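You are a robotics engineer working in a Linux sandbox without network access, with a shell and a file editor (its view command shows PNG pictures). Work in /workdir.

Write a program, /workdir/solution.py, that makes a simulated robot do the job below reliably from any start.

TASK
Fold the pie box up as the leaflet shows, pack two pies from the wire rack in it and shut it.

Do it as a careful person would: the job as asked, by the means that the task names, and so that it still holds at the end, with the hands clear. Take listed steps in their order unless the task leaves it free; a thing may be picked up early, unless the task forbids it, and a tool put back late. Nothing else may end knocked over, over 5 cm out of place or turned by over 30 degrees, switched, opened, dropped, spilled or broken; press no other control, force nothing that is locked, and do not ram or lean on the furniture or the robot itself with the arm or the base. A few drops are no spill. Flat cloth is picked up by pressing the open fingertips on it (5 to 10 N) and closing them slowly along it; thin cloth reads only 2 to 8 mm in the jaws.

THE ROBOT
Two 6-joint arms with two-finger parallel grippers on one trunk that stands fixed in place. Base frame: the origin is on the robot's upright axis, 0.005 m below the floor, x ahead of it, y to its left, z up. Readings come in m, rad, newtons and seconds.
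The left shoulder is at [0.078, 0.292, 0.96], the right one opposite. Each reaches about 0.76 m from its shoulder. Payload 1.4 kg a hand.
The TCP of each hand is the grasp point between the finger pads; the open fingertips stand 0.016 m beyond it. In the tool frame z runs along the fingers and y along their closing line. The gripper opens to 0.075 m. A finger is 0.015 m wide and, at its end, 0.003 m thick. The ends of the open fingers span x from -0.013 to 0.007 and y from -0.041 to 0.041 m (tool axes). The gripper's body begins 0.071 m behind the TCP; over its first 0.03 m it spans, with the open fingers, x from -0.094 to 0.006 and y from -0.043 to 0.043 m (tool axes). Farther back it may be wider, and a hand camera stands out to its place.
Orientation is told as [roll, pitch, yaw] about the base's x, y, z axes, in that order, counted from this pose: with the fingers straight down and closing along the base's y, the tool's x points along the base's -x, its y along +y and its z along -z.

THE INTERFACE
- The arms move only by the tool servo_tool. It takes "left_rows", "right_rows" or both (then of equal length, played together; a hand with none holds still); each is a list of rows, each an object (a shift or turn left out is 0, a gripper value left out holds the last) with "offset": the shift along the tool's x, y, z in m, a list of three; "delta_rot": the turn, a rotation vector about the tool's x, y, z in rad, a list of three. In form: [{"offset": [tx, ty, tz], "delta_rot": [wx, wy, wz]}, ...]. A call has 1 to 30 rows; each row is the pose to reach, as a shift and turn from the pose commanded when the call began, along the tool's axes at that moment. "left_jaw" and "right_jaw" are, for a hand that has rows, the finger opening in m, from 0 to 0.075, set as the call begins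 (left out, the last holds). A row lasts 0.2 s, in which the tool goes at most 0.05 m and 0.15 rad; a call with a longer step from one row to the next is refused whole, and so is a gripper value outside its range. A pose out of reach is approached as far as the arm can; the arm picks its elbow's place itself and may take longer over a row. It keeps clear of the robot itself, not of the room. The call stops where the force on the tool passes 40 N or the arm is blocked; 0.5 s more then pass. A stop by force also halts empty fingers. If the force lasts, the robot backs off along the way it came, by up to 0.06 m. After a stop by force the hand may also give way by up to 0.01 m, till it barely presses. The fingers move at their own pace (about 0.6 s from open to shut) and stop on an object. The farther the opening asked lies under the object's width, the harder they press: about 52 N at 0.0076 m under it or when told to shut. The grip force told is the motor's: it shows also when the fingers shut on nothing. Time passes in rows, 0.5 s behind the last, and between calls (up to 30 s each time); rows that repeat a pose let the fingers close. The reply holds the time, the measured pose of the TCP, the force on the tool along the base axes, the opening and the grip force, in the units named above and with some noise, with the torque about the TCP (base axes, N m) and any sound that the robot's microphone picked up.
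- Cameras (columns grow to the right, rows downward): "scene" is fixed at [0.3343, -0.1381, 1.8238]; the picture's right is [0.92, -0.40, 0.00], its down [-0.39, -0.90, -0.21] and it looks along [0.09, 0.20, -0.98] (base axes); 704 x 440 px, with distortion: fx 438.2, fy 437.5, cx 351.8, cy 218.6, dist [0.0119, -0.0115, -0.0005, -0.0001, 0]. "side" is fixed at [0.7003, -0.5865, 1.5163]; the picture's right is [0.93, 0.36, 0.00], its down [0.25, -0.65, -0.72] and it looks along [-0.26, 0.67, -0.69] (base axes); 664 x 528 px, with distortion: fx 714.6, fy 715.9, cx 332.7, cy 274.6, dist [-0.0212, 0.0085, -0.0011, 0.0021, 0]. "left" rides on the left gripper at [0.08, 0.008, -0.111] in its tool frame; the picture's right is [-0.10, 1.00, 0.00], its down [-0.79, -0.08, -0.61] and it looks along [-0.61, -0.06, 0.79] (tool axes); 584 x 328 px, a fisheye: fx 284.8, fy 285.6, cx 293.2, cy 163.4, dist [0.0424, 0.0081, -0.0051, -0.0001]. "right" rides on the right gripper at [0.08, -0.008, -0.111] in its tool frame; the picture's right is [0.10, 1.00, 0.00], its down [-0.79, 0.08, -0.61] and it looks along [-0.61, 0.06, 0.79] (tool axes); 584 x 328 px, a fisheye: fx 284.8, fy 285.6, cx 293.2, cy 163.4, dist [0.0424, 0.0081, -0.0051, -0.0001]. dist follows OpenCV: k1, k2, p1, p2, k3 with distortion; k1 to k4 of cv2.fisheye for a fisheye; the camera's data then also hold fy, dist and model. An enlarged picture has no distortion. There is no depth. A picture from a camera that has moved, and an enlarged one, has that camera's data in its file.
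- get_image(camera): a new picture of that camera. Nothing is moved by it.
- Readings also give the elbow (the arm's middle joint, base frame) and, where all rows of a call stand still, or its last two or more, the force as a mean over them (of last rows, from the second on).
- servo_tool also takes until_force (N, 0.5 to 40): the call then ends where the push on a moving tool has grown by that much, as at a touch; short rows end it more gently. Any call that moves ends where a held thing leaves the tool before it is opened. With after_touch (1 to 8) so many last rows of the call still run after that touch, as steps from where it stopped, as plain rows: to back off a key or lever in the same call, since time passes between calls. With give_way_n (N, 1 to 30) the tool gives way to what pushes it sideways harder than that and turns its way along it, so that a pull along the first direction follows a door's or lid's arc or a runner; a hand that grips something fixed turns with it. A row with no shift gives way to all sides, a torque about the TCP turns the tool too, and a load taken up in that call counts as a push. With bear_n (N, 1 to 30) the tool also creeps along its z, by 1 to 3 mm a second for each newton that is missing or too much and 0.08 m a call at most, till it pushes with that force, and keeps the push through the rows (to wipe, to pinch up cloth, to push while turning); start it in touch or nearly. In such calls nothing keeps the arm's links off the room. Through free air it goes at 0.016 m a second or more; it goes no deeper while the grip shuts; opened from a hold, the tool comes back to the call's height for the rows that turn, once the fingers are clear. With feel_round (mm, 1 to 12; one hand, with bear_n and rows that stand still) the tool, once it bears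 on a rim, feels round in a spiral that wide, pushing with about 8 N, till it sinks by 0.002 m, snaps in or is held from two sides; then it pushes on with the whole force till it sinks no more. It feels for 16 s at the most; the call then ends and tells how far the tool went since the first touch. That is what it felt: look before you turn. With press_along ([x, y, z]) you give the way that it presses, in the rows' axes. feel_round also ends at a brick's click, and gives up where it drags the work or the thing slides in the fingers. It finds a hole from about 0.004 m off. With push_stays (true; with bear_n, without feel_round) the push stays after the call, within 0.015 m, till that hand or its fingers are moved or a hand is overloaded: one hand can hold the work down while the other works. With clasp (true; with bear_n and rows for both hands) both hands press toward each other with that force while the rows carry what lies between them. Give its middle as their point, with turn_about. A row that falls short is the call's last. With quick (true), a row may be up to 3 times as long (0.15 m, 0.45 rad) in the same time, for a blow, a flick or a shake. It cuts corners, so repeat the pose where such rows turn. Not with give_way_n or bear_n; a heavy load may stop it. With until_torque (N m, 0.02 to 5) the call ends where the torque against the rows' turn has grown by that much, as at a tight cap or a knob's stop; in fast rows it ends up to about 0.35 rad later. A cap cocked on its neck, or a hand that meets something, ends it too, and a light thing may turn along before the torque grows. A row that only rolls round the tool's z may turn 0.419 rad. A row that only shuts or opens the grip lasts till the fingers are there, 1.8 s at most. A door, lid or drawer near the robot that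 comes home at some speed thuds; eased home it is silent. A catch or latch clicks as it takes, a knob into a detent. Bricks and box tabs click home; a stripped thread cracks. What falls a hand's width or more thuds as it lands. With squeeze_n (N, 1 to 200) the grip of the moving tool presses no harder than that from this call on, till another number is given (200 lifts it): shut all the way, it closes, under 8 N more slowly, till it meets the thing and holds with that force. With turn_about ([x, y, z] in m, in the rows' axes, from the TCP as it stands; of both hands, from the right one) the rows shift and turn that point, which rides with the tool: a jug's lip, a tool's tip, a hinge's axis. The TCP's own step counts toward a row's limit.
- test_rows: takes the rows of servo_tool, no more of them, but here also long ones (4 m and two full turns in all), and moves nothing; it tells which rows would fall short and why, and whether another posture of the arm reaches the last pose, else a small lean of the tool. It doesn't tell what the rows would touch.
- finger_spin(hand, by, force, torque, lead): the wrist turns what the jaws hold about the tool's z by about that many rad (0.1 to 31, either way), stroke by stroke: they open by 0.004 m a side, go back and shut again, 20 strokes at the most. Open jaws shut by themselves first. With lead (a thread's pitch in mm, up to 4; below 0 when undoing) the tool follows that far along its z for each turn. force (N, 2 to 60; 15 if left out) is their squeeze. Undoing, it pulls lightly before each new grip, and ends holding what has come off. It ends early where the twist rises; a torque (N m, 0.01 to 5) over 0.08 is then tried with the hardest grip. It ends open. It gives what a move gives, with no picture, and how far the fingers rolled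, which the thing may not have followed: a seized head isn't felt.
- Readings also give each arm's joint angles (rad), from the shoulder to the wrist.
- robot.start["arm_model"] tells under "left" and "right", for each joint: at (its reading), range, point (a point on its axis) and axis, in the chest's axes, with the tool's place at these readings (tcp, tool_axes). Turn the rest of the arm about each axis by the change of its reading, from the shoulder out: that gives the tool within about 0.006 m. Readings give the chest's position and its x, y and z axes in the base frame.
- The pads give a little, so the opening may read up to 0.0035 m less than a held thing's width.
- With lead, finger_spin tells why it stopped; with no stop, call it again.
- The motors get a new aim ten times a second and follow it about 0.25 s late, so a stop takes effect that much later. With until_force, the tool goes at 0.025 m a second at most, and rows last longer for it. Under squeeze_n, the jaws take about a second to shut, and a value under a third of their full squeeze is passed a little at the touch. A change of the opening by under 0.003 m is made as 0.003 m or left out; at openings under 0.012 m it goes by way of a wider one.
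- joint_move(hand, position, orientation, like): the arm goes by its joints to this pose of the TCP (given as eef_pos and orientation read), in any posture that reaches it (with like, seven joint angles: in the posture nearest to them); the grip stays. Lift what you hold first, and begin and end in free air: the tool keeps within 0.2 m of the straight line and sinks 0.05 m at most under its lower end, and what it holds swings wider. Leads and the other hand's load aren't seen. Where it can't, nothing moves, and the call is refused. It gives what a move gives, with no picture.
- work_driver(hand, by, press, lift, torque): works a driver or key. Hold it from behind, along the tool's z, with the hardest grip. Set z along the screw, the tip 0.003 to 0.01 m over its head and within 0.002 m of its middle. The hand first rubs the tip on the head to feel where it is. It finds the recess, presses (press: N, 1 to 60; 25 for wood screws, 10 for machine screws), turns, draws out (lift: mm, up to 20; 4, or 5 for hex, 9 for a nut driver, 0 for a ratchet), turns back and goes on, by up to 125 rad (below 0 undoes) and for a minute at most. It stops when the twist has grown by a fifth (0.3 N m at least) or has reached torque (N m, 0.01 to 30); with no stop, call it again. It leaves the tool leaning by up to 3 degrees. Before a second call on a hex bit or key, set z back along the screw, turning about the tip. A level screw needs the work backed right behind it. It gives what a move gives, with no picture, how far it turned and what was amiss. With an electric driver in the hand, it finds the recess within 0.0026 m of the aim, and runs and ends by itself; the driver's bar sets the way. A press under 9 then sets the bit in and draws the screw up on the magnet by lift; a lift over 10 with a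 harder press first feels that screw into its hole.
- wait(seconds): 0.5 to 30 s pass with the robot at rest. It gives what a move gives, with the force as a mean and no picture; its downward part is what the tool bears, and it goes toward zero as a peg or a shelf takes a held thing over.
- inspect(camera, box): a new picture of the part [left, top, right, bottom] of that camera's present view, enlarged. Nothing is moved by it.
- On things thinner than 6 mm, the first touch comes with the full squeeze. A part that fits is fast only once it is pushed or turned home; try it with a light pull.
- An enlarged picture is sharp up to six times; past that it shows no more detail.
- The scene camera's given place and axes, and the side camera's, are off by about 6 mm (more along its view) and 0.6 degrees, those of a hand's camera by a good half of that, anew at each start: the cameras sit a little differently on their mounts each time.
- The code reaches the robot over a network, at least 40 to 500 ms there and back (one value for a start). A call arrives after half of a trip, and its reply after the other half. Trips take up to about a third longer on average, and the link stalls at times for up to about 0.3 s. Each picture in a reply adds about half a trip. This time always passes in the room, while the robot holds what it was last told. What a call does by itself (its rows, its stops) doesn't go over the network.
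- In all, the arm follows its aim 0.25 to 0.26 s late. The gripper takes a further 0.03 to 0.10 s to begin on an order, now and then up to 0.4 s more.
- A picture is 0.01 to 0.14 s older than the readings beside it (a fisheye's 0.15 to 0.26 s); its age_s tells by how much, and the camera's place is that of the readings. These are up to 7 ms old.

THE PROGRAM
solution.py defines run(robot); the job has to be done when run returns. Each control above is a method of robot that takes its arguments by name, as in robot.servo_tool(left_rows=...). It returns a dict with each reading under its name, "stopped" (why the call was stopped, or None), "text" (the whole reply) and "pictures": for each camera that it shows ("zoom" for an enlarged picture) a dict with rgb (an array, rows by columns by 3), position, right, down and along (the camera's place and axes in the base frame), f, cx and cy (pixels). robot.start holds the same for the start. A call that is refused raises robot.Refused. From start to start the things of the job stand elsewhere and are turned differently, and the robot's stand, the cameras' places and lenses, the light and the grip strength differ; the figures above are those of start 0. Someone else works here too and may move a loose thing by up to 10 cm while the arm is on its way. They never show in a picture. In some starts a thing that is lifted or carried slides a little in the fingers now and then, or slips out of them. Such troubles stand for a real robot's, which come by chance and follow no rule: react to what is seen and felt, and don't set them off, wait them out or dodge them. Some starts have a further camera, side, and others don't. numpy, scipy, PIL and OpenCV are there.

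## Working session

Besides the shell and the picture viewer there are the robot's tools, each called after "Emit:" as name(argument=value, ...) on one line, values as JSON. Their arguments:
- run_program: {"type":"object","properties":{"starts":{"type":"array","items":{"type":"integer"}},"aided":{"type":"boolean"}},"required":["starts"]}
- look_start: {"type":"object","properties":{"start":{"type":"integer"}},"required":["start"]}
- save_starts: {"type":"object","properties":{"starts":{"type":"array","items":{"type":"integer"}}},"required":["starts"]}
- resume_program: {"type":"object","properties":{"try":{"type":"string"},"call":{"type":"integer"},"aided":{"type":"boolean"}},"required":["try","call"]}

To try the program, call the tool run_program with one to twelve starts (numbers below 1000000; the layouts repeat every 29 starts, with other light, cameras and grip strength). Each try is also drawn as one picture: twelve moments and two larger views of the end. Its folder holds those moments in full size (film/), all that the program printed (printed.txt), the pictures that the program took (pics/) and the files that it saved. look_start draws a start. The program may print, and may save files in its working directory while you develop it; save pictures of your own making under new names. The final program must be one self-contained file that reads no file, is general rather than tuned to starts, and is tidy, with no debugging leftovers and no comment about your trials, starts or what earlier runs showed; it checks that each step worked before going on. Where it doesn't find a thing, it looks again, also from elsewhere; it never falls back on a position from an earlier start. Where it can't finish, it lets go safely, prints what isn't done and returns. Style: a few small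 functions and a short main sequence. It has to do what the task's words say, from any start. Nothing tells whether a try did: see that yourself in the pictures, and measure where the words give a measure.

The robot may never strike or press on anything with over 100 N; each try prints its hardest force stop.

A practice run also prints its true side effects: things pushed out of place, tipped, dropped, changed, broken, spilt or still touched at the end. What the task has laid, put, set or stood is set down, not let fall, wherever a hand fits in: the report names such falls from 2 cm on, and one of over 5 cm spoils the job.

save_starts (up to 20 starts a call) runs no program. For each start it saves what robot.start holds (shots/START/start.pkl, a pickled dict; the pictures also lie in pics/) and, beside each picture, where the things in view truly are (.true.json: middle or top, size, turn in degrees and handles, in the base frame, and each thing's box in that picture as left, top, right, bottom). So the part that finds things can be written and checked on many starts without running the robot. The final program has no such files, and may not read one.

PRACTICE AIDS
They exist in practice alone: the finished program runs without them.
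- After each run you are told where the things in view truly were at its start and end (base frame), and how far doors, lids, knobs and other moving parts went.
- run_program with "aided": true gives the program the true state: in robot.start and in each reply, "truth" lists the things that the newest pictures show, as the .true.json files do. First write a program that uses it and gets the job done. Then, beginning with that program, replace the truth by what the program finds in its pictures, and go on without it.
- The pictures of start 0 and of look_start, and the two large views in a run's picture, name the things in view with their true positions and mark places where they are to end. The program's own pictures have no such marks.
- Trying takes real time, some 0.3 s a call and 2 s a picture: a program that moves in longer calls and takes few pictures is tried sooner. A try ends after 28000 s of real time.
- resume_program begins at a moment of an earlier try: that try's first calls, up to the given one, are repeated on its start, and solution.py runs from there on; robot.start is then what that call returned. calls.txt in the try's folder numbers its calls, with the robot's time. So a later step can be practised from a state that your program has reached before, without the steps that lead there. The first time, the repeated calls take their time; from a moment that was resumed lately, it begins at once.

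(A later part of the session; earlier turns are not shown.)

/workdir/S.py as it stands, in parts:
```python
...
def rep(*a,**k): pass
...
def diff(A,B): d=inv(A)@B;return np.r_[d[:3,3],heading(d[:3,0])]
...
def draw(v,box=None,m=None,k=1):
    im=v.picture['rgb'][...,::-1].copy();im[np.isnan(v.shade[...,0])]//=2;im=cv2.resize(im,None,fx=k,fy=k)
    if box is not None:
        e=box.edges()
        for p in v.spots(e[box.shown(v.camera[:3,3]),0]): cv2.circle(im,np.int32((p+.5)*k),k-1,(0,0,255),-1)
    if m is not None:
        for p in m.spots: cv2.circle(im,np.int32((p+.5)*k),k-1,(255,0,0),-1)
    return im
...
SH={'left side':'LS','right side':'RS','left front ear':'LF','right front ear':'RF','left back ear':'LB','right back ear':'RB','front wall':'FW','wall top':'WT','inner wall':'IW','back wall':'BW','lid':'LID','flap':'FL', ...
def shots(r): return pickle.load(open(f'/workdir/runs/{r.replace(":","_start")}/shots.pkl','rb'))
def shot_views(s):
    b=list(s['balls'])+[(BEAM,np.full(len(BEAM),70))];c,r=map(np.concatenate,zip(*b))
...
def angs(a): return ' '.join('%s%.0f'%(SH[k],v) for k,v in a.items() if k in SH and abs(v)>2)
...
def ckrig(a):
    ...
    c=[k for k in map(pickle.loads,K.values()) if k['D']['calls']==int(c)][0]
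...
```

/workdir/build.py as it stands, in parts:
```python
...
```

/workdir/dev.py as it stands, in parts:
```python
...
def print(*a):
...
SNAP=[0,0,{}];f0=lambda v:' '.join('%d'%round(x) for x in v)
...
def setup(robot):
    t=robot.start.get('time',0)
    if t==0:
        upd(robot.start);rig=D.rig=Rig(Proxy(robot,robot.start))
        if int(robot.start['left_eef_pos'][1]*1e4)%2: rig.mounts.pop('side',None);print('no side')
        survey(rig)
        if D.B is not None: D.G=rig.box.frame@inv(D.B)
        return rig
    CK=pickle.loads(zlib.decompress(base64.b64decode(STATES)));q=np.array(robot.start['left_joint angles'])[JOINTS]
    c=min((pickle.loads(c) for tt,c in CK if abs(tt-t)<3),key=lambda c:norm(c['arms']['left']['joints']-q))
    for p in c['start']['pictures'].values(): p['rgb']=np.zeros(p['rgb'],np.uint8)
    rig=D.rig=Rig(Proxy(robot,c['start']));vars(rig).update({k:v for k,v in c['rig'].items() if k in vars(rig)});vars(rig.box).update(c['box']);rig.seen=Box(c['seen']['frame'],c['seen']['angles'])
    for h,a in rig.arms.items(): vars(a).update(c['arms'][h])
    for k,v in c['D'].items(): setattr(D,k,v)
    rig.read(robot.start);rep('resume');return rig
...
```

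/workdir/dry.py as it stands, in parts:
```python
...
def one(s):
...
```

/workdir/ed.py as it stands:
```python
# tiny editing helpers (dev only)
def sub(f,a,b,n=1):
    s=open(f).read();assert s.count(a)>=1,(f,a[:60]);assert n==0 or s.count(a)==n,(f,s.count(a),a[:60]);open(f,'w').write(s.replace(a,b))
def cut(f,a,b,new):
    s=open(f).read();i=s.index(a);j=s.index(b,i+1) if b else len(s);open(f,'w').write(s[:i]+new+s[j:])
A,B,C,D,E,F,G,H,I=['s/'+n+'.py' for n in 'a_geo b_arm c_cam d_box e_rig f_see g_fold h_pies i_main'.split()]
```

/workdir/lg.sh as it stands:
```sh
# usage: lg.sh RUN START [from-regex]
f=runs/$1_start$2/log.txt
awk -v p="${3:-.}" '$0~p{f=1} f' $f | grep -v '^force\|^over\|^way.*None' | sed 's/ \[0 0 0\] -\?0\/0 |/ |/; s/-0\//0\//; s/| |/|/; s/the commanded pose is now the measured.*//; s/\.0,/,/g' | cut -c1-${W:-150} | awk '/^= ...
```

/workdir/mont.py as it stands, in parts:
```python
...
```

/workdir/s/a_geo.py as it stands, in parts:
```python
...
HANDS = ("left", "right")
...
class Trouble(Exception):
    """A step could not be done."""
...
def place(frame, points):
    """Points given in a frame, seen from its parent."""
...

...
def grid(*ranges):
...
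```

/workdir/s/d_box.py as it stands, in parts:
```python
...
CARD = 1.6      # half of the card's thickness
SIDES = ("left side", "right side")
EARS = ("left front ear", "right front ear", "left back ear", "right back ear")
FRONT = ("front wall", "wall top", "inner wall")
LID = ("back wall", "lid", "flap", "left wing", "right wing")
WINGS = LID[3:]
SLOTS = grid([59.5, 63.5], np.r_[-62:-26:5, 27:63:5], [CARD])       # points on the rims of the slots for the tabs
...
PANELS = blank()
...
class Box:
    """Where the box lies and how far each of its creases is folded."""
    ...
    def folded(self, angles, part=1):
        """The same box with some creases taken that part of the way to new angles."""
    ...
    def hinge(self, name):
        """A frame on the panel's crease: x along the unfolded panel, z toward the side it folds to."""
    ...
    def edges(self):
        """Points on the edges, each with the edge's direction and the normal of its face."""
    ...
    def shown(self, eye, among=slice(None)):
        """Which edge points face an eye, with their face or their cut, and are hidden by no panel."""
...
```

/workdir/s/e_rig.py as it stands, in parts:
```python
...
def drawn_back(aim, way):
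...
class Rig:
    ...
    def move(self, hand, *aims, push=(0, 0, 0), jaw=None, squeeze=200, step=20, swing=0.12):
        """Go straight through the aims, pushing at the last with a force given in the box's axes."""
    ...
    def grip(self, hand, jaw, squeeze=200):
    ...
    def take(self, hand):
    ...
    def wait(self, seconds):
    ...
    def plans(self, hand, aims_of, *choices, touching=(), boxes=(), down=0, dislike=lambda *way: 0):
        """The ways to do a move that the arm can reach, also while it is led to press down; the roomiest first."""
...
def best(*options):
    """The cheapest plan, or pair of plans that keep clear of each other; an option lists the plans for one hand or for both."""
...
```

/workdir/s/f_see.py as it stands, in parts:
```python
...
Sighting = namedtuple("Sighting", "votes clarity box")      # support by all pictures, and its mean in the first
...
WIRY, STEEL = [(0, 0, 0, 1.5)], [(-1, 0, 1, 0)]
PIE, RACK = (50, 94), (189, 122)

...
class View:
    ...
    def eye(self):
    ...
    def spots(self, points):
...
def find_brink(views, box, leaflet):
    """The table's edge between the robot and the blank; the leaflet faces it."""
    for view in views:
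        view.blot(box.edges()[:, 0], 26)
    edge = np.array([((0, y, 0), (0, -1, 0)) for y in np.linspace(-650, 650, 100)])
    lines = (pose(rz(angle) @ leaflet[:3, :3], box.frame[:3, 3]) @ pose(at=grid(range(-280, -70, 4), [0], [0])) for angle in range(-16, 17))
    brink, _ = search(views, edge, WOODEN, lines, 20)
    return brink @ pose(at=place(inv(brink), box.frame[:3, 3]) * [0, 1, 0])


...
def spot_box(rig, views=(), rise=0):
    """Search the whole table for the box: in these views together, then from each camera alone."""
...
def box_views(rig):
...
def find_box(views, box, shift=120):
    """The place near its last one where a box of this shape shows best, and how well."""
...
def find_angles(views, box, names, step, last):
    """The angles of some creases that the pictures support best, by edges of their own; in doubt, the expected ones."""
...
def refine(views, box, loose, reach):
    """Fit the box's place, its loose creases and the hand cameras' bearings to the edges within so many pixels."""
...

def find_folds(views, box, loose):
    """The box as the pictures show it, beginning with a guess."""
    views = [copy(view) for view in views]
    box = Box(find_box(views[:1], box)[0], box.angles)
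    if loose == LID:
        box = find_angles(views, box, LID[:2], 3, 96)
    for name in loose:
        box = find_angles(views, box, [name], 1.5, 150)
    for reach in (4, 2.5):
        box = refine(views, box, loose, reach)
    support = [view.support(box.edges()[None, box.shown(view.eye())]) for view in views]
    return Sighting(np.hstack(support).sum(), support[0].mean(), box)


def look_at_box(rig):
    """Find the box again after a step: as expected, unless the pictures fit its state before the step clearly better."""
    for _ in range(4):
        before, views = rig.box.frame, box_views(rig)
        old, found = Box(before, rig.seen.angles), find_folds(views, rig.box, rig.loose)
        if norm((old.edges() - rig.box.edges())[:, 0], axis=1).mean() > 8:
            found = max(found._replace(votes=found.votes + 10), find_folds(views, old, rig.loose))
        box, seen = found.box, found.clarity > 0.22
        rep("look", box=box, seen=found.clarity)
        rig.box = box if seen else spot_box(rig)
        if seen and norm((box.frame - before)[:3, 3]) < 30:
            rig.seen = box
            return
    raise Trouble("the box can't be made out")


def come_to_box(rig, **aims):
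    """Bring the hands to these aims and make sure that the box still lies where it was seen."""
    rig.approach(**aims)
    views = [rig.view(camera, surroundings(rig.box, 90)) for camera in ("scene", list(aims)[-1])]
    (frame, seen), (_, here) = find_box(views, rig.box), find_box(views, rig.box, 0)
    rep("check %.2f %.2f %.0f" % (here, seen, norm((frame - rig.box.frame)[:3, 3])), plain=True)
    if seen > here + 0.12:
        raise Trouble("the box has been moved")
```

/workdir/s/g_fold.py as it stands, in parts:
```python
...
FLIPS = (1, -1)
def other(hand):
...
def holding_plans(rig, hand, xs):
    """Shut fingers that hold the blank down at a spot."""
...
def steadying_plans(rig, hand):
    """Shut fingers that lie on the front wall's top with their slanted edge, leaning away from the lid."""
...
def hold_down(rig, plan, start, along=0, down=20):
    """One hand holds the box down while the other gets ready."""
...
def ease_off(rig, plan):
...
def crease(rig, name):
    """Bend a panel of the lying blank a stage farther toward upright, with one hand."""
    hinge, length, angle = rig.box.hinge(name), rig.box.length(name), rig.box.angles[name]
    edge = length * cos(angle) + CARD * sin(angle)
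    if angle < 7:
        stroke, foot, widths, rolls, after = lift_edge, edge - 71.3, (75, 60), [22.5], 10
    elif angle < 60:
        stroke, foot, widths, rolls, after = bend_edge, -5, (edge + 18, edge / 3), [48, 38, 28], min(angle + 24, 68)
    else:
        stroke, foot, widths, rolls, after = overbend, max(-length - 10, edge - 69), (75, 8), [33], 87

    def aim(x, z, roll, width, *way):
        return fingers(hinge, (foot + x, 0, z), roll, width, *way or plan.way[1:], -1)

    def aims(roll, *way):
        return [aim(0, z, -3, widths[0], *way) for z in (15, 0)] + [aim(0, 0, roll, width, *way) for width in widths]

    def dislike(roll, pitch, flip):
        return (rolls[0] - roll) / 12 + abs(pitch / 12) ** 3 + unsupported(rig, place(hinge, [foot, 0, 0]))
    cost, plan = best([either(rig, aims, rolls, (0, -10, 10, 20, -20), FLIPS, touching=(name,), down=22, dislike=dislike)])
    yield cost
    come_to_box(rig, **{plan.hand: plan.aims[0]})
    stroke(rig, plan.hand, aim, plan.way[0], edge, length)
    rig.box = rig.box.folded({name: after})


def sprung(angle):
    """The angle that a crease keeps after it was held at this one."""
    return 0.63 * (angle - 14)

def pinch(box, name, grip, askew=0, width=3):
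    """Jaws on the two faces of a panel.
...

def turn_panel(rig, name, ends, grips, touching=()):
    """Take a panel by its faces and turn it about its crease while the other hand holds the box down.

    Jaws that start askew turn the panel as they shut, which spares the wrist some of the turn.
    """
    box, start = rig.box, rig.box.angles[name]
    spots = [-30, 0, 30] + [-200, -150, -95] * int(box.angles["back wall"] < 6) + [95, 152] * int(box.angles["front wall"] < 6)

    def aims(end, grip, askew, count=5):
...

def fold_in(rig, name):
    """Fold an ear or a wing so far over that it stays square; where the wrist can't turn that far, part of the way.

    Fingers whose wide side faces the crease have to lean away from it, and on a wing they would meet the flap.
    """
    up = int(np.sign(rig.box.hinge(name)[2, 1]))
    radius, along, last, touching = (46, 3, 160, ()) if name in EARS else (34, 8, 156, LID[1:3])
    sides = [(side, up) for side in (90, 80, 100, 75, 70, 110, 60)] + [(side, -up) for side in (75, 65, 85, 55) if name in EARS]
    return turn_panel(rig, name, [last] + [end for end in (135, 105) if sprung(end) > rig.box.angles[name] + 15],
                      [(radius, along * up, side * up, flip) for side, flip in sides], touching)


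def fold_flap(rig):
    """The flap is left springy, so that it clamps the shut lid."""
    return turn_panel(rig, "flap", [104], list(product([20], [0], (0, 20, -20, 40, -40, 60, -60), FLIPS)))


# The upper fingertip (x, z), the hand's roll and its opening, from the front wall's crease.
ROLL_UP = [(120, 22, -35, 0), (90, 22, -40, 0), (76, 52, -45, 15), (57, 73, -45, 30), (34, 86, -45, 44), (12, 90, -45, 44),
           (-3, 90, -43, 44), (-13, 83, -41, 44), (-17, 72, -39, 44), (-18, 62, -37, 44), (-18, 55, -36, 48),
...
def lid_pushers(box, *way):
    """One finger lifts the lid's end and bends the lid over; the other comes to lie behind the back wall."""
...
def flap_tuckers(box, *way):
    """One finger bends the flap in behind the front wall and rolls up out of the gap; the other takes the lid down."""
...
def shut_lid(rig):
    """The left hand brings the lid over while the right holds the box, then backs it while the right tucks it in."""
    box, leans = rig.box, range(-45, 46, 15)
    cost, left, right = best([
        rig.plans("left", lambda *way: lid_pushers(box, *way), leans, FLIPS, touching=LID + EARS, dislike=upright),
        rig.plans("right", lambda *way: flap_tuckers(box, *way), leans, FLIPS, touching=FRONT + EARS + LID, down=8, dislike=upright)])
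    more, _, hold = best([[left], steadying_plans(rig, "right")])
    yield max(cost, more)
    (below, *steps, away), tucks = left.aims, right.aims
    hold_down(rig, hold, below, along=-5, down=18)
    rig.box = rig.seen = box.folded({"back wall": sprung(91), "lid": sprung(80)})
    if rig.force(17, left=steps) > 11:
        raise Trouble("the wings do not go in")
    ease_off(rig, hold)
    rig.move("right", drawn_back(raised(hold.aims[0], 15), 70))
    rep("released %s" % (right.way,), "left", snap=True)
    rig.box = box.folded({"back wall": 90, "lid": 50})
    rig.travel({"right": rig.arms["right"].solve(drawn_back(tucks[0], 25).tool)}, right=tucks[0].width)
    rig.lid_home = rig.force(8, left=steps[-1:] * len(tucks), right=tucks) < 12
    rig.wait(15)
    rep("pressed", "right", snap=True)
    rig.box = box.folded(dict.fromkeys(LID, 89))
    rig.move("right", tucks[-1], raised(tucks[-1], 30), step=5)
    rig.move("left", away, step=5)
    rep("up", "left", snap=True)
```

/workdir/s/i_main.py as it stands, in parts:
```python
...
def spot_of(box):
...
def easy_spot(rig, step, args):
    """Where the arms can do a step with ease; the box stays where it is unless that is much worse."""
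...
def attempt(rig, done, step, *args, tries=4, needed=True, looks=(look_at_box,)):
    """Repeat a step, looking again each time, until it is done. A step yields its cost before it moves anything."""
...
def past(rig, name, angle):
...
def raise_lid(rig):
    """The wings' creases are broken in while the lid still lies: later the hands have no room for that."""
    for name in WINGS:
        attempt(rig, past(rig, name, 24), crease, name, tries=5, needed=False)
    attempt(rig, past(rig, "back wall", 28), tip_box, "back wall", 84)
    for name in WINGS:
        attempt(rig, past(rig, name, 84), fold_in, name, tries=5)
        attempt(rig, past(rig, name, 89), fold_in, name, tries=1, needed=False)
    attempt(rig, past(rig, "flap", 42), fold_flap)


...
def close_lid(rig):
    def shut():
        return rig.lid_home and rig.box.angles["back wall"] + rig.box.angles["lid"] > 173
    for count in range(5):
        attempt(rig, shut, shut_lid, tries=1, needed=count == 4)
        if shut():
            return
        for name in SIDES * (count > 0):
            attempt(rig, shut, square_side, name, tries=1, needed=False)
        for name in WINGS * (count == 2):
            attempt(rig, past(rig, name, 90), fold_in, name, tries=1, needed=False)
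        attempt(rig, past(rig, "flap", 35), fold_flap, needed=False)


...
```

View /workdir/v/p.jpg

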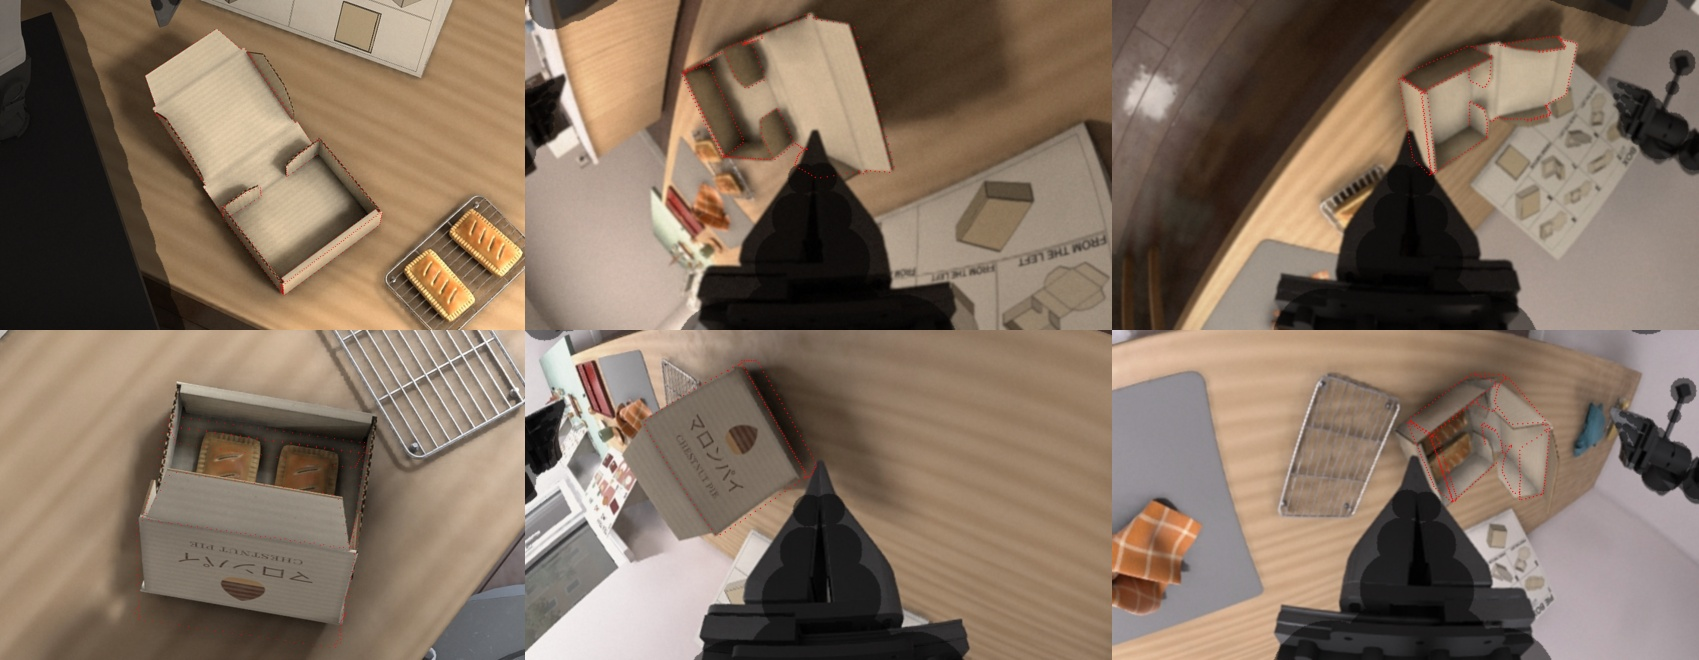

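```bash
cd /workdir && python3 - <<'E'
from ed import *
sub(F,'''    for view in views:
        others = KDTree(view.spots(np.r_[edges[0, box.shown(view.eye()) & ~moving, 0], place(box.frame, SLOTS)]))
''','''    lines = np.r_[place(box.frame, SLOTS), place(box.hinge(names[0]), grid([0], range(-70, 71), [CARD]))[:141 * (names[0] in WINGS)]]
    for view in views:
        others = KDTree(view.spots(np.r_[edges[0, box.shown(view.eye()) & ~moving, 0], lines]))
''')
cut(F,'def find_folds','def come_to_box','''def find_folds(views, box, loose):
    """The box as the pictures show it, beginning with a guess that lies in about the right place."""
    views = [copy(view) for view in views]
    if loose == LID:
        box = find_angles(views, box, LID[:2], 3, 96)
    for name in loose:
        box = find_angles(views, box, [name], 1.5, 150)
    for reach in (4, 2.5):
        box = refine(views, box, loose, reach)
    support = [view.support(box.edges()[None, box.shown(view.eye())]) for view in views]
    return Sighting(np.hstack(support).sum(), support[0].mean(), box)


def sight(views, expected, old, loose):
    """The box as expected, unless the pictures fit its old shape clearly better. Its place is sought first, then its shape first."""
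    def anywhere(guess):
        return find_folds(views, Box(find_box(views[:1], guess)[0], guess.angles), loose)
    guesses, found = [expected], anywhere(expected)
    if norm((old.edges() - expected.edges())[:, 0], axis=1).mean() > 8:
        guesses, found = [expected, old], max(found._replace(votes=found.votes + 10), anywhere(old))
    for guess in guesses if found.clarity < 0.33 else []:
        unmoved = find_folds(views, guess, loose)
        found = max(found, unmoved, anywhere(unmoved.box), key=lambda one: one.votes)
    return found


def look_at_box(rig):
    """Find the box again after a step."""
    for _ in range(4):
        before = rig.box.frame
        _, clarity, box = sight(box_views(rig), rig.box, Box(before, rig.seen.angles), rig.loose)
        rep("look", box=box, seen=clarity)
        rig.box = box if clarity > CLEAR else spot_box(rig)
        if clarity > CLEAR and norm((box.frame - before)[:3, 3]) < 30:
            rig.seen = box
            return
    raise Trouble("the box can't be made out")


''')
sub(F,'PIE, RACK =','CLEAR = 0.22        # the least clarity of a sighting that is believed\nPIE, RACK =')
E
cat > trk.py <<'E'
from S import *
from multiprocessing import Pool
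def test(a):
    r,*idx=a.split('#');idx=eval(idx[0]) if idx else None
    last=None;O=[]
    for i,s in enumerate(shots(r)):
        T,A=s['true'];g=Box(**s['guess']);prev=last or g;last=Box(T,A)
        if idx is not None and i not in idx or s['tilt']>5: continue
        t=time.time();V=shot_views(s)
        locked=all(g.angles[k]==90 for k in FRONT+SIDES)
        if locked: prev=prev.folded(dict.fromkeys(FRONT+SIDES+EARS[:2],90))
        if g.angles['lid']==89: prev=prev.folded({"back wall": sprung(91), "lid": sprung(80)})
        v,c,b=sight(V,g,Box(g.frame,prev.angles),LID if locked else tuple(PANELS)[1:])
        e=norm(diff(T,b.frame)[:2]);bad=' '.join('%s%.0f>%.0f'%(SH[k],A[k],b.angles[k]) for k in A if abs(A[k]-b.angles[k])>(4 if k in SIDES+WINGS else 9))
        if bad or e>4 or c<.35 or len(idx or [0,0])==1: O.append('%s#%d %.2f e%.0f %s t%.0f'%(r,i,c,e,bad,time.time()-t))
    return O
if __name__=='__main__':
    for O in Pool(2).imap(test,sys.argv[1:]): print('; '.join(O),flush=True)
E
time python3 trk.py '082:142#[33]' '082:142#[35]' '082:120#[44]' '082:139#[36]' '079:23#[22]' '082:118#[11]' '079:2#[12]'
```

```text
082:142#33 0.50 e1  t6
082:142#35 0.49 e1  t6
082:120#44 0.53 e1  t10
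082:139#36 0.46 e1  t15

082:118#11 0.49 e0 RS83>96 t3
079:2#12 0.48 e3 RS87>97 t4
real	0m23.177s
user	0m40.356s
sys	0m2.696s
```

```bash
cd /workdir && python3 - <<'E'
from ed import *
sub(F,'grid([0], range(-70, 71), [CARD]))[:141 * (names[0] in WINGS)]]','grid([0], range(-70, 71), [CARD]))]')
E
python3 trk.py '082:118#[11]' '079:2#[12]'; cat > x.py <<'E'
from S import *
I=[]
for r,i in (('082:118',11),('079:2',12)):
    s=shots(r)[i];T,A=s['true'];g=Box(**s['guess']);V=shot_views(s);print(s['call'],angs(g.angles),'|',angs(A))
    f=sight(V,g,g,tuple(PANELS)[1:]);print(f.votes,f.clarity,angs(f.box.angles),diff(T,f.box.frame))
    I.append(np.hstack([cv2.resize(d:=draw(v,f.box,k=2),(int(d.shape[1]*330/d.shape[0]),330),interpolation=cv2.INTER_AREA) for v in V]))
w=max(i.shape[1] for i in I);cv2.imwrite('v/p.jpg',np.vstack([cv2.copyMakeBorder(i,0,0,0,w-i.shape[1],0) for i in I]))
E
python3 x.py
```

```text
082:118#11 0.53 e0  t3
079:2#12 0.45 e4 RS87>95 t4
403 WT2 LS86 LF-13 LB-13 RS87 | LS86 LF-13 LB-13 RS83
403.01794339285954 0.529385559565029 WT2 LS86 LF-13 LB-13 RS83 [ 0.3  -0.18  0.    0.06]
421 FW-2 WT2 LS87 LF92 LB-17 RS88 RF-13 RB-12 | LS87 RS87 LF92 LB-18 RB-12 RF-12
367.09075375662906 0.4538023868752591 LS90 LF95 LB-12 RS95 RF-11 RB-14 [ 0.23 -4.29  0.   -0.83]
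```

View /workdir/v/p.jpg

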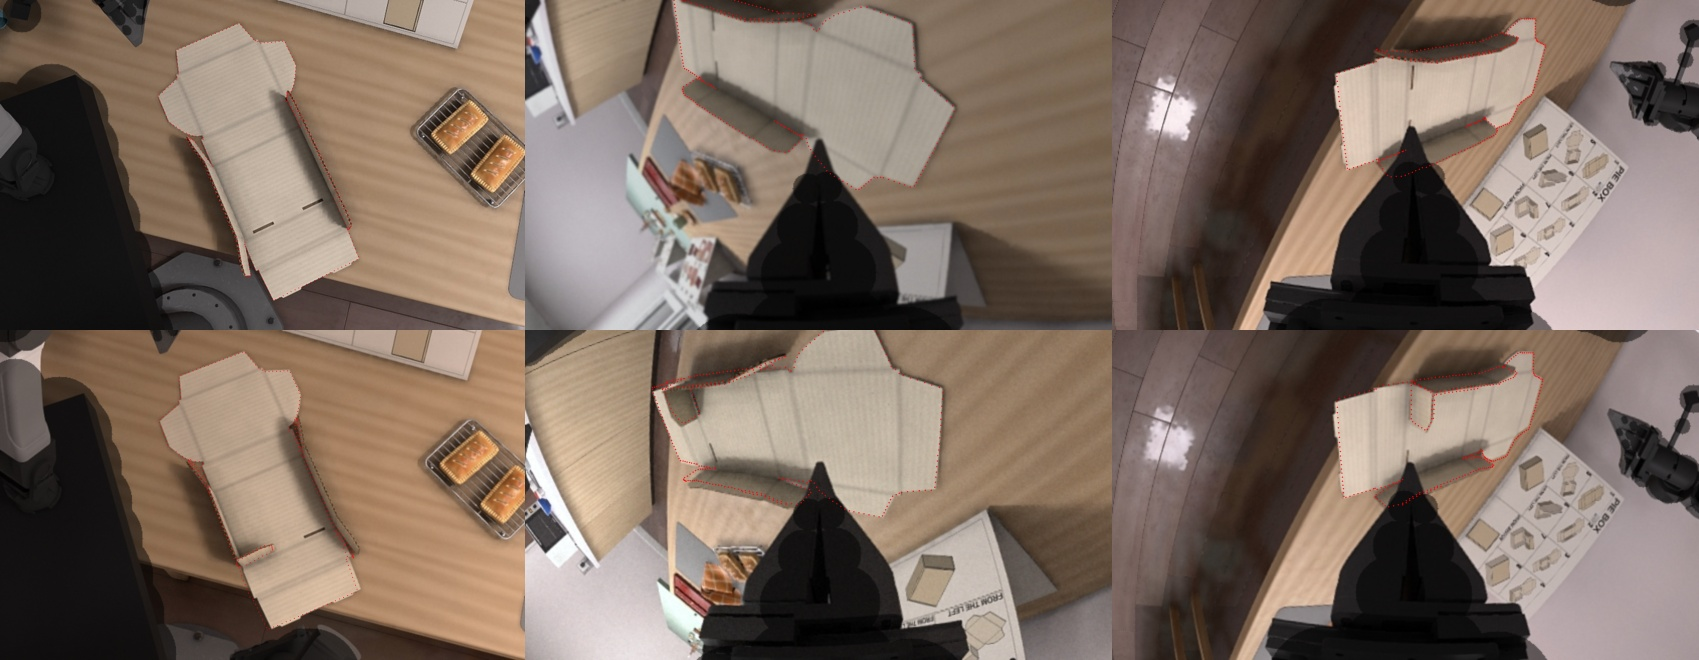

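```bash
cd /workdir && python3 - <<'E'
from ed import *
cut(F,'def sight(','def come_to_box','''def sight(views, guess, loose):
    """The box as it shows best: where it was, or wherever its guessed shape is found, or else its seen one."""
    def anywhere(box):
        return find_folds(views, Box(find_box(views[:1], box)[0], box.angles), loose)
    found = [find_folds(views, guess, loose), anywhere(guess)]
    if max(one.clarity for one in found) < 1.5 * CLEAR:
        found.append(anywhere(found[0].box))
    return max(found, key=lambda one: one.votes)


def look_at_box(rig):
    """Find the box again after a step: as expected, unless the pictures fit its state before the step clearly better."""
    for _ in range(4):
        before, views = rig.box.frame, box_views(rig)
        old, found = Box(before, rig.seen.angles), sight(views, rig.box, rig.loose)
        if norm((old.edges() - rig.box.edges())[:, 0], axis=1).mean() > 8:
            rival = sight(views, old, rig.loose)
            found = rival if rival.votes > found.votes + 10 else found
        rep("look", box=found.box, seen=found.clarity)
        rig.box = found.box if found.clarity > CLEAR else spot_box(rig)
        if found.clarity > CLEAR and norm((rig.box.frame - before)[:3, 3]) < 30:
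            rig.seen = rig.box
            return
    raise Trouble("the box can't be made out")


''')
sub('trk.py',"v,c,b=sight(V,g,Box(g.frame,prev.angles),LID if locked else tuple(PANELS)[1:])","""L=LID if locked else tuple(PANELS)[1:];f=sight(V,g,L);old=Box(g.frame,prev.angles)
        if norm((old.edges() - g.edges())[:, 0], axis=1).mean() > 8:
            f2=sight(V,old,L);f=f2 if f2.votes>f.votes+10 else f
        v,c,b=f""")
E
python3 trk.py '079:2#[12]' '082:120#[44]' '082:139#[36]' '082:142#[33]'; (nohup python3 trk.py 082:142 082:118 082:125 082:141 079:24 082:136 > trk.out 2>&1 &) ; cat dry.py; cat s/h_pies.py
```

```text
079:2#12 0.53 e1  t6
082:120#44 0.53 e1  t27
082:139#36 0.46 e1  t11
082:142#33 0.50 e1  t10
# dry run with an ideal robot: checks planning and placement over layouts
import S
from S import *
from multiprocessing import Pool
import warnings,traceback;warnings.simplefilter('ignore')
def one(s):
    log=[];t0=time.time();rig=dryrig(s)
    def play(tracks,loads={},**o):
        for h,t in tracks.items():
            a=rig.arms[h];a.goal=a.joints=a.order=t[-1];a.jaw=o.get(h+'_jaw',a.jaw/1000)*1000
            if o.get('squeeze_n',200)<20: a.jaw=44
    rig.take=lambda h:0;rig.has_pie=lambda h:1;rig.clicks=2;rig.play=play;rig.wait=lambda s:0
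    for a in rig.arms.values(): a.error[9:12]=np.random.default_rng(s).normal(0,.04,3)
    def rep(t='',*a,**k):
        if t.startswith('=='): log.append(' '+t[3:7]+''.join(w[0].upper() for w in re.findall('[a-z]+',t[t.index('('):])))
        if t.startswith('way'): log.append(re.sub(r'\.? +',',',t[4:].replace(' None','').replace('.]',']')) if 'None' not in t or float(t.split()[1])>2 else '')
        if t.startswith('plan') and 'array' in t: log.append('{'+re.sub(r'array|[ \'()]|left|right|\.0?(?=,)|plan','',t)+'}')
        if t.startswith('TROUBLE'): log.append('!'+','.join(f.name for f in traceback.extract_tb(sys.exc_info()[2])[1:])+str(spot_of(rig.box).round()))
    S.rep=rep;S.look_at_box=S.look_at_pies=S.look_at_rack=lambda r:0;S.attempt.__kwdefaults__['looks']=();S.come_to_box=lambda r,**a:r.approach(**a);rig.view=lambda *a:0
    S.find_pie=lambda v,P:(min(rig.pies,key=lambda p:norm(p[:3,3]-P.mean(0))),1)
    def pr(r):
        P,R=list(r.pies),r.rack;yield from PR(r);r.pies=[p if r.box.holds(p) else r.rack@inv(R)@p for p in P]
    def cr(r,n):
        yield from CR(r,n)
        r.box=r.box.folded({n:{0:13,13:38,38:70,70:87.5}[r.box.angles[n]]})
    try: [st(rig) for st in list(STAGES)[1:]]
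    except Trouble as e: log.append(' FAIL:%s'%str(e).replace(' ','_'))
    return f"{s} t{time.time()-t0:.0f} br{heading(rig.brink[:,0]):.0f}:"+re.sub(r' [a-zA-Z_]+(?= |$)','',''.join(log))
PR=pull_rack
for r in Pool(2).imap(one,eval(sys.argv[1])): print(r,flush=True)
# ---------------------------------------------------------------- packing

PITCHES = (0, 10, -10, 20, -20, 30, 40)


def pie_grip(frame, width, pitch, flip):
    return drawn_back(fingers(frame, (0, 0, 8), 0, width, pitch, flip), -13.5)


def picking_cost(rig, pie):
    plans = either(rig, lambda *way: [pie_grip(pie, 75, *way), raised(pie_grip(pie, 75, *way), 60)], PITCHES, FLIPS,
                   touching=("rack", 0, 1), dislike=upright)
    return plans[0].cost if plans else np.inf


def slide_rack(rig, goal):
    drag(rig, rig.rack, goal, grid([-84, -44, 0, 44, 84], range(-50, 51, 25), [2.5]), (0, 72), ("rack",))
    rig.rack, rig.pies = goal, [goal @ inv(rig.rack) @ pie for pie in rig.pies]


def pull_rack(rig):
    """Draw the rack toward the arms until they reach its pies."""
    shifts = grid(range(-280, 1, 20), range(-160, 261, 20), [0])
    paths = pose(at=np.multiply.outer(np.linspace(0, 1, 6), shifts)) @ rig.rack
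    outline = rim(oblong(*RACK), 15)[:, 0]
    gaps = room(rig, paths, outline, outline, rig.box.solids() + rig.obstacles(["rack", 0, 1]))
    shifts = shifts[gaps.min(0) >= min(gaps[0, 0], 20)]
    costs = [max(picking_cost(rig, pose(at=shift - 15 * unit(shift)) @ pie) for pie in rig.pies) + norm(shift) / 300 for shift in shifts]
    yield min(costs)
    if rig.rack_home is None:
        rig.rack_home = rig.rack
    slide_rack(rig, pose(at=shifts[np.argmin(costs)]) @ rig.rack)


def rack_is_home(rig):
    home = rig.rack_home
    return home is None or norm((rig.rack - home)[:3, 3]) < 40 and abs(home[:, 0] @ rig.rack[:, 0]) > cos(22)


def return_rack(rig):
    """Slide the rack back, stopping a finger's width short: at home it may be out of reach or stand on a mat."""
    yield 0
    short = pose(at=20 * unit((rig.rack - rig.rack_home)[:3, 3]))
    slide_rack(rig, short @ rig.rack_home @ pose(rz(180 * (rig.rack_home[:, 0] @ rig.rack[:, 0] < 0))))


def pack_pie(rig):
    """Take the nearer loose pie and set it down along a free side of the box."""
    index = np.argmin([norm(pie[:2, 3]) for pie in rig.pies])
    pie, side = rig.pies[index], -np.sign(rig.packed[0][1, 3]) if rig.packed else 1

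    def bed(spin):
        return rig.box.frame @ pose(rz(spin), [-5, 33 * side, 9.5])

    def aims(spin, *way):
        take, put = pie_grip(pie, 75, *way), pie_grip(bed(spin), 58, *way)
        over = [raised(aim, put.tool[2, 3] + 70 - aim.tool[2, 3]) for aim in (take, put)]
        return [drawn_back(take, 70), take, *(put._replace(tool=tool) for tool in between(over[0].tool, over[1].tool, 6)), put]
    cost, plan = best([either(rig, aims, (90, -90), PITCHES, FLIPS, touching=("rack", index),
                              dislike=lambda spin, *way: upright(*way))])
    yield cost
    hand, (hover, _, *over, put) = plan.hand, plan.aims
    come_to_box(rig, **{hand: hover})
    found, seen = find_pie(rig.view(hand), patch(pie, 30) + [0, 0, 5])
    askew, across, along = (inv(pie) @ found)[[0, 0, 1], [1, 3, 3]]
    rep("hover %.2f %.2f %.0f %.0f" % (seen, askew, across, along), plain=True)
    if seen < 0.45 or abs(askew) > 0.25 or max(abs(across), abs(along)) > 24:
        raise Trouble("the pie has been moved")
    take = pie_grip(pie @ pose(at=[across, 0, 0]), 75, *plan.way[1:])
    rig.move(hand, drawn_back(take, 55), drawn_back(take, 10), step=10)
    rig.move(hand, take, step=3)
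    rig.grip(hand, 0, squeeze=4)
    rig.wait(1.5)
    rep("pie %.1f" % rig.reply[hand + "_grasp_force"], hand, snap=True)
    rig.way_back = [hand, take]
    for aims, step in ((over[:1], 12), (over + over[-1:], 20), ([raised(put, 10)], 10), ([put], 3)):
        if not rig.has_pie(hand):
            raise Trouble("the pie is not in the jaws")
        rig.move(hand, *aims, step=step)
        rig.way_back[1:1] = aims[::-1]
    rig.way_back = None
    rep("set", hand, snap=True)
    rig.grip(hand, 58)
    rig.move(hand, over[-1], step=10)
    rig.packed.append(inv(rig.box.frame) @ bed(plan.way[0]))
    del rig.pies[index]
```

```bash
cd /workdir && cat t_curl.py t_job.py; sed -n '1167,1174p' runs/082_start120/calls.txt | cut -c1-100; python3 - <<'E'
from ed import *
cut(G,'def turn_panel','def fold_in','''def turn_panel(rig, name, ends, grips, touching=(), others={}):
    """Take a panel by its faces and turn it about its crease while the other hand holds the box down.

    Jaws that start askew turn the panel as they shut, which spares the wrist some of the turn; so do other creases that open.
    """
    box, start = rig.box, rig.box.angles[name]
    spots = [-30, 0, 30] + [-200, -150, -95] * int(box.angles["back wall"] < 6) + [95, 152] * int(box.angles["front wall"] < 6)

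    def states(first, last, count):
        return [box.folded({name: angle}).folded(others, part) for angle, part in np.linspace(first, last, count)]

    def aims(end, grip, askew, count=5):
        ready = pinch(box, name, grip, askew, 34 + 0.8 * askew)
        return [drawn_back(ready, 45), ready] + [pinch(state, name, grip) for state in states((start + askew, 0), (end, 1), count)]

    def dislike(end, grip, askew):
        return ends.index(end) * 0.7 + grips.index(grip) / len(grips) / 3 + askew / 100
    askews, boxes = np.unique(np.clip([0, 25, 45], 0, max(105 - start, 0))), [box, box, *states((start, 0), (start, 1), 5)]
    works = [rig.plans(hand, aims, ends, grips, askews, touching=(name, *touching), boxes=others and boxes, dislike=dislike)
             for hand in HANDS]
    cost, work, hold = best(*((work, steadying_plans(rig, other(hand)) if rig.packed else holding_plans(rig, other(hand), spots))
                              for hand, work in zip(HANDS, works) if work))
    yield cost
    (end, grip, askew), (back, ready, taken, *turned) = work.way, aims(*work.way, 10)
    hold_down(rig, hold, back, down=16)
    rig.move(work.hand, ready)
    rep("ready", work.hand, snap=True)
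    rig.move(work.hand, taken, step=8, jaw=20 + askew / 4)
    rig.take(work.hand)
    rig.move(work.hand, *turned, swing=0.13)
    rig.wait(14 if name in WINGS else 3)      # the longer a crease is held, the less it springs back
    rep("turned", work.hand, snap=True)
    rig.box = box.folded({name: sprung(end)}).folded(others, 0.5)
    eased = [pinch(state, name, grip) for state in states((end, 1), (max(sprung(end), start + askew), 0.5), 9)]
    rig.move(work.hand, *eased, swing=0.14)
    rig.grip(work.hand, 18)
    rig.move(work.hand, drawn_back(eased[-1], 45))
    ease_off(rig, hold)


''')
cut(G,'def fold_flap','# The upper fingertip','''def fold_flap(rig):
    """The flap is left springy, so that it clamps the shut lid. A lid that has been down before is drawn back for it."""
    opened = {name: most for name, most in (("back wall", 40), ("lid", 10)) if rig.box.angles[name] > most}
    return turn_panel(rig, "flap", [104], list(product([20], [0], (0, 20, -20, 40, -40, 60, -60), FLIPS)), others=opened)


''')
sub(G,'''    box, leans = rig.box, range(-45, 46, 15)
    cost, left, right = best([
        rig.plans("left", lambda *way: lid_pushers(box, *way), leans, FLIPS, touching=LID + EARS, dislike=upright),
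        rig.plans("right", lambda *way: flap_tuckers(box, *way), leans, FLIPS, touching=FRONT + EARS + LID, down=8, dislike=upright)])
''','''    box = rig.box
    cost, left, right = best([
        rig.plans("left", lambda *way: lid_pushers(box, *way), range(-45, 46, 15), FLIPS, touching=LID + EARS, dislike=upright),
        rig.plans("right", lambda *way: flap_tuckers(box, *way), range(-30, 31, 15), FLIPS, touching=FRONT + EARS + LID,
                  down=8, dislike=upright)])
''')
sub(I,'past(rig, "flap", 35)','past(rig, "flap", 42)')
E
grep -c . trk.out; cat trk.out
```

```text
look=true_look
def main(robot):
    rig=setup(robot)
    roll_front(rig);rep('open','right');look(rig)
def main(robot):
    rig=setup(robot)
    for stage in list(STAGES)[1:]: stage(rig)
1167 2571.8 s wait
1168 2573.9 s servo_tool
1169 2575.4 s servo_tool
1170 2578.4 s servo_tool
1171 2583.8 s servo_tool
1172 2585.0 s wait
1173 2585.2 s inspect
1174 2585.5 s get_image
0
```

```bash
cd /workdir && sed -i 's/if abs(tt-t)<3)/if abs(tt-t)<3 or len(CK)==1)/' dev.py && cat > x.py <<'E'
import S
from S import *
S.rep=lambda t='',*a,**k:print(t[:150]) if t.startswith('way') else 0
rig=ckrig('082:120:1114');print(spot_of(rig.box))
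t=time.time();easy_spot(rig,shut_lid,());print(time.time()-t)
rig.box=rig.box.folded({'back wall':52,'lid':54,'flap':26})
t=time.time();easy_spot(rig,fold_flap,());print(time.time()-t)
rig.box=rig.box.folded({'back wall':50,'lid':30,'flap':52})
t=time.time();easy_spot(rig,shut_lid,());print(time.time()-t)
E
timeout 560 python3 x.py
```

```text
[432.39  71.97 -60.16]
way 0.4 None
0.5400691032409668
way 1.8 [410 110 -85]
4.6944286823272705
way 0.0 None
0.3111732006072998
```

```bash
cd /workdir && cat > t.py <<'E'
def main(robot):
    rig=setup(robot);SNAP[0]=5
    for a in rig.arms.values(): a.order=a.goal=a.joints;a.load=np.zeros(6)
    rig.adrift=True;box=rig.box;rig.lid_home=True
    rig.seen=box.folded({"back wall": sprung(91), "lid": sprung(80)});rig.box=box.folded(dict.fromkeys(LID, 89))
    look_at_box(rig)
    attempt(rig, past(rig, "flap", 42), fold_flap, needed=False)
    close_lid(rig)
E
python3 build.py 082:120:1114; cat trk.out
```

```text
082:120:1114 2481.0 ['1114 2481.0 s wait\n']
```

Emit:
resume_program(try="082_start120", call=1169, aided=true)

```text
start 120: the simulator could not run this start; take another
```

```bash
cd /workdir; ls runs | tail -3; ls runs/083* 2>/dev/null; cat trk.out
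```

```text
082_start140
082_start141
082_start142
```

Emit:
resume_program(try="082_start120", call=1169, aided=true)

```text
start 120: the program ran to its end; ended at 3165 s after 273 calls; force stops 0; side effects: none; picture: runs/084_start120/film.png
truly, at the start (base frame, m): pie box middle [0.486, 0.115, 0.722], turned -17.0 degrees; pie middle [0.455, -0.137, 0.748], turned -20.0 degrees; pie box inside top [0.486, 0.117, 0.723], turned -17.0 degrees; pie middle [0.374, -0.101, 0.748], turned -27.0 degrees; wire rack middle [0.414, -0.119, 0.727], turned -114.0 degrees; pie box left side middle [0.384, 0.148, 0.722], turned to 0.0 degrees (shut 90.0, open 0.0); pie box left front ear middle [0.355, 0.057, 0.722], turned to -0.0 degrees (shut 90.0, open 0.0); pie box left back ear middle [0.412, 0.237, 0.722], turned to 0.0 degrees (shut 90.0, open 0.0); pie box inner wall middle [0.44, -0.03, 0.722], turned to -0.0 degrees (shut 90.0, open 0.0); pie box front wall middle [0.457, 0.025, 0.722], turned to -0.0 degrees (shut 90.0, open 0.0); pie box wall top middle [0.449, -0.003, 0.722], turned to -0.0 degrees (shut 90.0, open 0.0); pie box back wall middle [0.514, 0.206, 0.722], turned to -0.0 degrees (shut 90.0, open 0.0); pie box left lid wing middle [0.45, 0.323, 0.722], turned to 0.0 degrees (shut 90.0, open 0.0); pie box right side middle [0.588, 0.083, 0.722], turned to -0.0 degrees (shut 90.0, open 0.0); pie box right front ear middle [0.559, -0.007, 0.722], turned to -0.0 degrees (shut 90.0, open 0.0); pie box lid middle [0.541, 0.291, 0.722], turned to -0.0 degrees (shut 90.0, open 0.0)
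truly, at the end (base frame, m): pie box middle [0.386, 0.105, 0.722], turned 4.0 degrees; pie middle [0.418, 0.115, 0.737], turned -175.0 degrees; pie box inside top [0.386, 0.106, 0.723], turned 4.0 degrees; pie middle [0.35, 0.108, 0.737], turned -175.0 degrees; napkin middle [0.461, -0.434, 0.742], its own corners [[0.409, -0.457, 0.723], [0.475, -0.524, 0.726], [0.521, -0.487, 0.724], [0.459, -0.306, 0.723]], 28% lying open; pie box left back ear middle [0.328, 0.166, 0.748], turned to 89.5 degrees (shut 90.0, open 0.0); pie box back wall middle [0.38, 0.175, 0.748], turned to 87.7 degrees (shut 90.0, open 0.0); wire rack middle [0.415, -0.119, 0.727], turned -114.0 degrees
truly, parts that move: pie box left side turns from 90 (shut) to 0 (open) degrees: 0 at the start, 0 to 147.7 on the way, 89.7 at the end; pie box left front ear turns from 90 (shut) to 0 (open) degrees: -0 at the start, -32 to 159.4 on the way, 89.6 at the end; pie box left back ear turns from 90 (shut) to 0 (open) degrees: 0 at the start, -31.9 to 160.4 on the way, 89.5 at the end; pie box inner wall turns from 90 (shut) to 0 (open) degrees: -0 at the start, -0 to 103.7 on the way, 89.2 at the end; pie box front wall turns from 90 (shut) to 0 (open) degrees: -0 at the start, -0.3 to 90.8 on the way, 89.4 at the end; pie box wall top turns from 90 (shut) to 0 (open) degrees: -0 at the start, -0.2 to 98.4 on the way, 90 at the end; pie box back wall turns from 90 (shut) to 0 (open) degrees: -0 at the start, -0.9 to 90.5 on the way, 87.7 at the end; pie box left lid wing turns from 90 (shut) to 0 (open) degrees: 0 at the start, 0 to 152.4 on the way, 89.1 at the end
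```

```bash
cd /workdir; W=120 bash lg.sh 084 120 | cut -c1-1500; cat trk.out
```

```text
resume c1114 [0 -1 0] 0/0 |LS89 RS90 LF90 RF90 LB91 FW89 WT90 IW89 BW27 LW90 RB90 FL55 RW90; look 0.42 err(-1 1 0 LW90>85 FL27>106) c1123 [7 3 0] -3/0 |LB88 BW51 LID55 FL27; 
== shut_lid () ck1124 plan 0.23 [l, 0.01, 0, 1, r, 0.13, -25, 0, 48]; released (15, -1) c1146 [2 -1 0] 0/0 |LID64 |e[-3 0 -3] w71 P[1 0 1]; pressed c1176 [7 2 0] 0/0 |e[1 -1 7] w40 P[-1 3 -7]; up c1178 [7 2 0] 0/0 |BW87 LID84 FL18 |e[1 0 1] w71 P[1 0 -1]; look 0.36 err(-2 1 0 LW90>84 FL20>112) c1184 [7 2 0] 0/0 |BW51 LID55 FL20; 
== shut_lid () ck1185 plan 0.23 [l, 0.01, 0, 1, r, 0.13, -25, 0, 48]; released (15, -1) c1207 [2 -1 0] -1/0 |BW85 LID64 |e[-3 0 -2] w71 P[1 0 0]; pressed c1240 [6 0 0] 0/0 |e[1 0 6] w40 P[-1 2 -9]; up c1242 [6 0 0] 0/0 |BW87 LID83 FL12 |e[1 1 0] w71 P[0 0 0]; look 0.46 err(-1 0 0) c1248 [6 0 0] -1/0 |BW51 LID55; 
== square_side ('left side',) ck1249 plan 0.06 [r, 0.06, left side, 20, 30, 1]; led c1256 [1 -4 4] 1/3 |e[2 0 1] w2 P[0 0 0]; look 0.47 err(-1 1 0) c1264 [1 -3 0] 0/0 |; 
== square_side ('right side',) ck1265 way 0.1 [385 110 -85]; plan 0.05 [r, 0.05, left side, 20, 30, 1]; led c1272 [-69 -34 3] -22/2 |e[3 -1 1] w2 P[-1 1 -2]; look 0.46 err(-1 0 0) c1280 [3 -2 0] 0/0 |; plan 0.09 [r, 0.09, right side, 0, -40, -1]; led c1288 [1 4 3] 0/2 |e[0 3 2] w2 P[0 0 0]; look 0.43 err(-2 0 0) c1296 [1 3 0] 0/0 |; 
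== fold_flap () ck1297 plan 0.93 [l, 0.26, 104, 20, 0, 40, 1, 0, r, 0.21, 25, 20, 55]; ready c1306 [2 0 0] 0/0 |e[0 0 1] w34 P[0 0 0]; turned c1310 [-8 0 0] 0/0 |LID36 FL95 |e[5 1 -4] w2 P[-1 -1 1]; look 0.42 err(-1 1 0) c1322 [1 0 0] 0/0 |BW40 LID42 FL51; 
== shut_lid () ck1323 plan 0.17 [l, 0.01, 0, 1, r, 0.07, 0, 20, 48]; released (30, -1) c1347 [9 -2 0] 0/0 |BW83 LID62 |e[2 -2 2] w72 P[2 0 0]; pressed c1375 [6 -3 0] 0/0 |e[-3 1 5] w40 P[-1 0 -3]; up c1377 [6 -3 0] 0/0 |e[2 0 2] w72 P[0 0 -1]; look 0.48 err(0 1 0 FL85>56) c1384 [6 -3 0] 0/0 |; END [('-7 33 15', 0), ('-6 -35 15', 0)] LS90 RS90 LF90 RF90 LB90 FW89 WT90 IW89 BW88 LID95 LW89 RB90 FL85 RW90; 
082:142#0 0.63 e0 RW0>-6 t6; 082:142#15 0.52 e1 RW0>-11 t6; 082:142#20 0.58 e1 WT80>63 t11
082:118#38 0.45 e2 FL85>71 LW90>86 t19
082:125#44 0.53 e2 FL85>71 t20
082:141#42 0.45 e1 FL84>71 LW91>84 t20
079:24#13 0.50 e1 RF57>75 t5; 079:24#19 0.53 e0 FW52>62 WT57>0 IW47>99 t6; 079:24#20 0.55 e0 FW52>62 WT57>-3 IW47>101 t6; 079:24#21 0.55 e0 FW52>63 WT57>-2 IW42>95 t6; 079:24#22 0.56 e0 FW52>64 WT57>-7 IW43>99 t6
082:136#41 0.42 e1 FL84>62 t24
```

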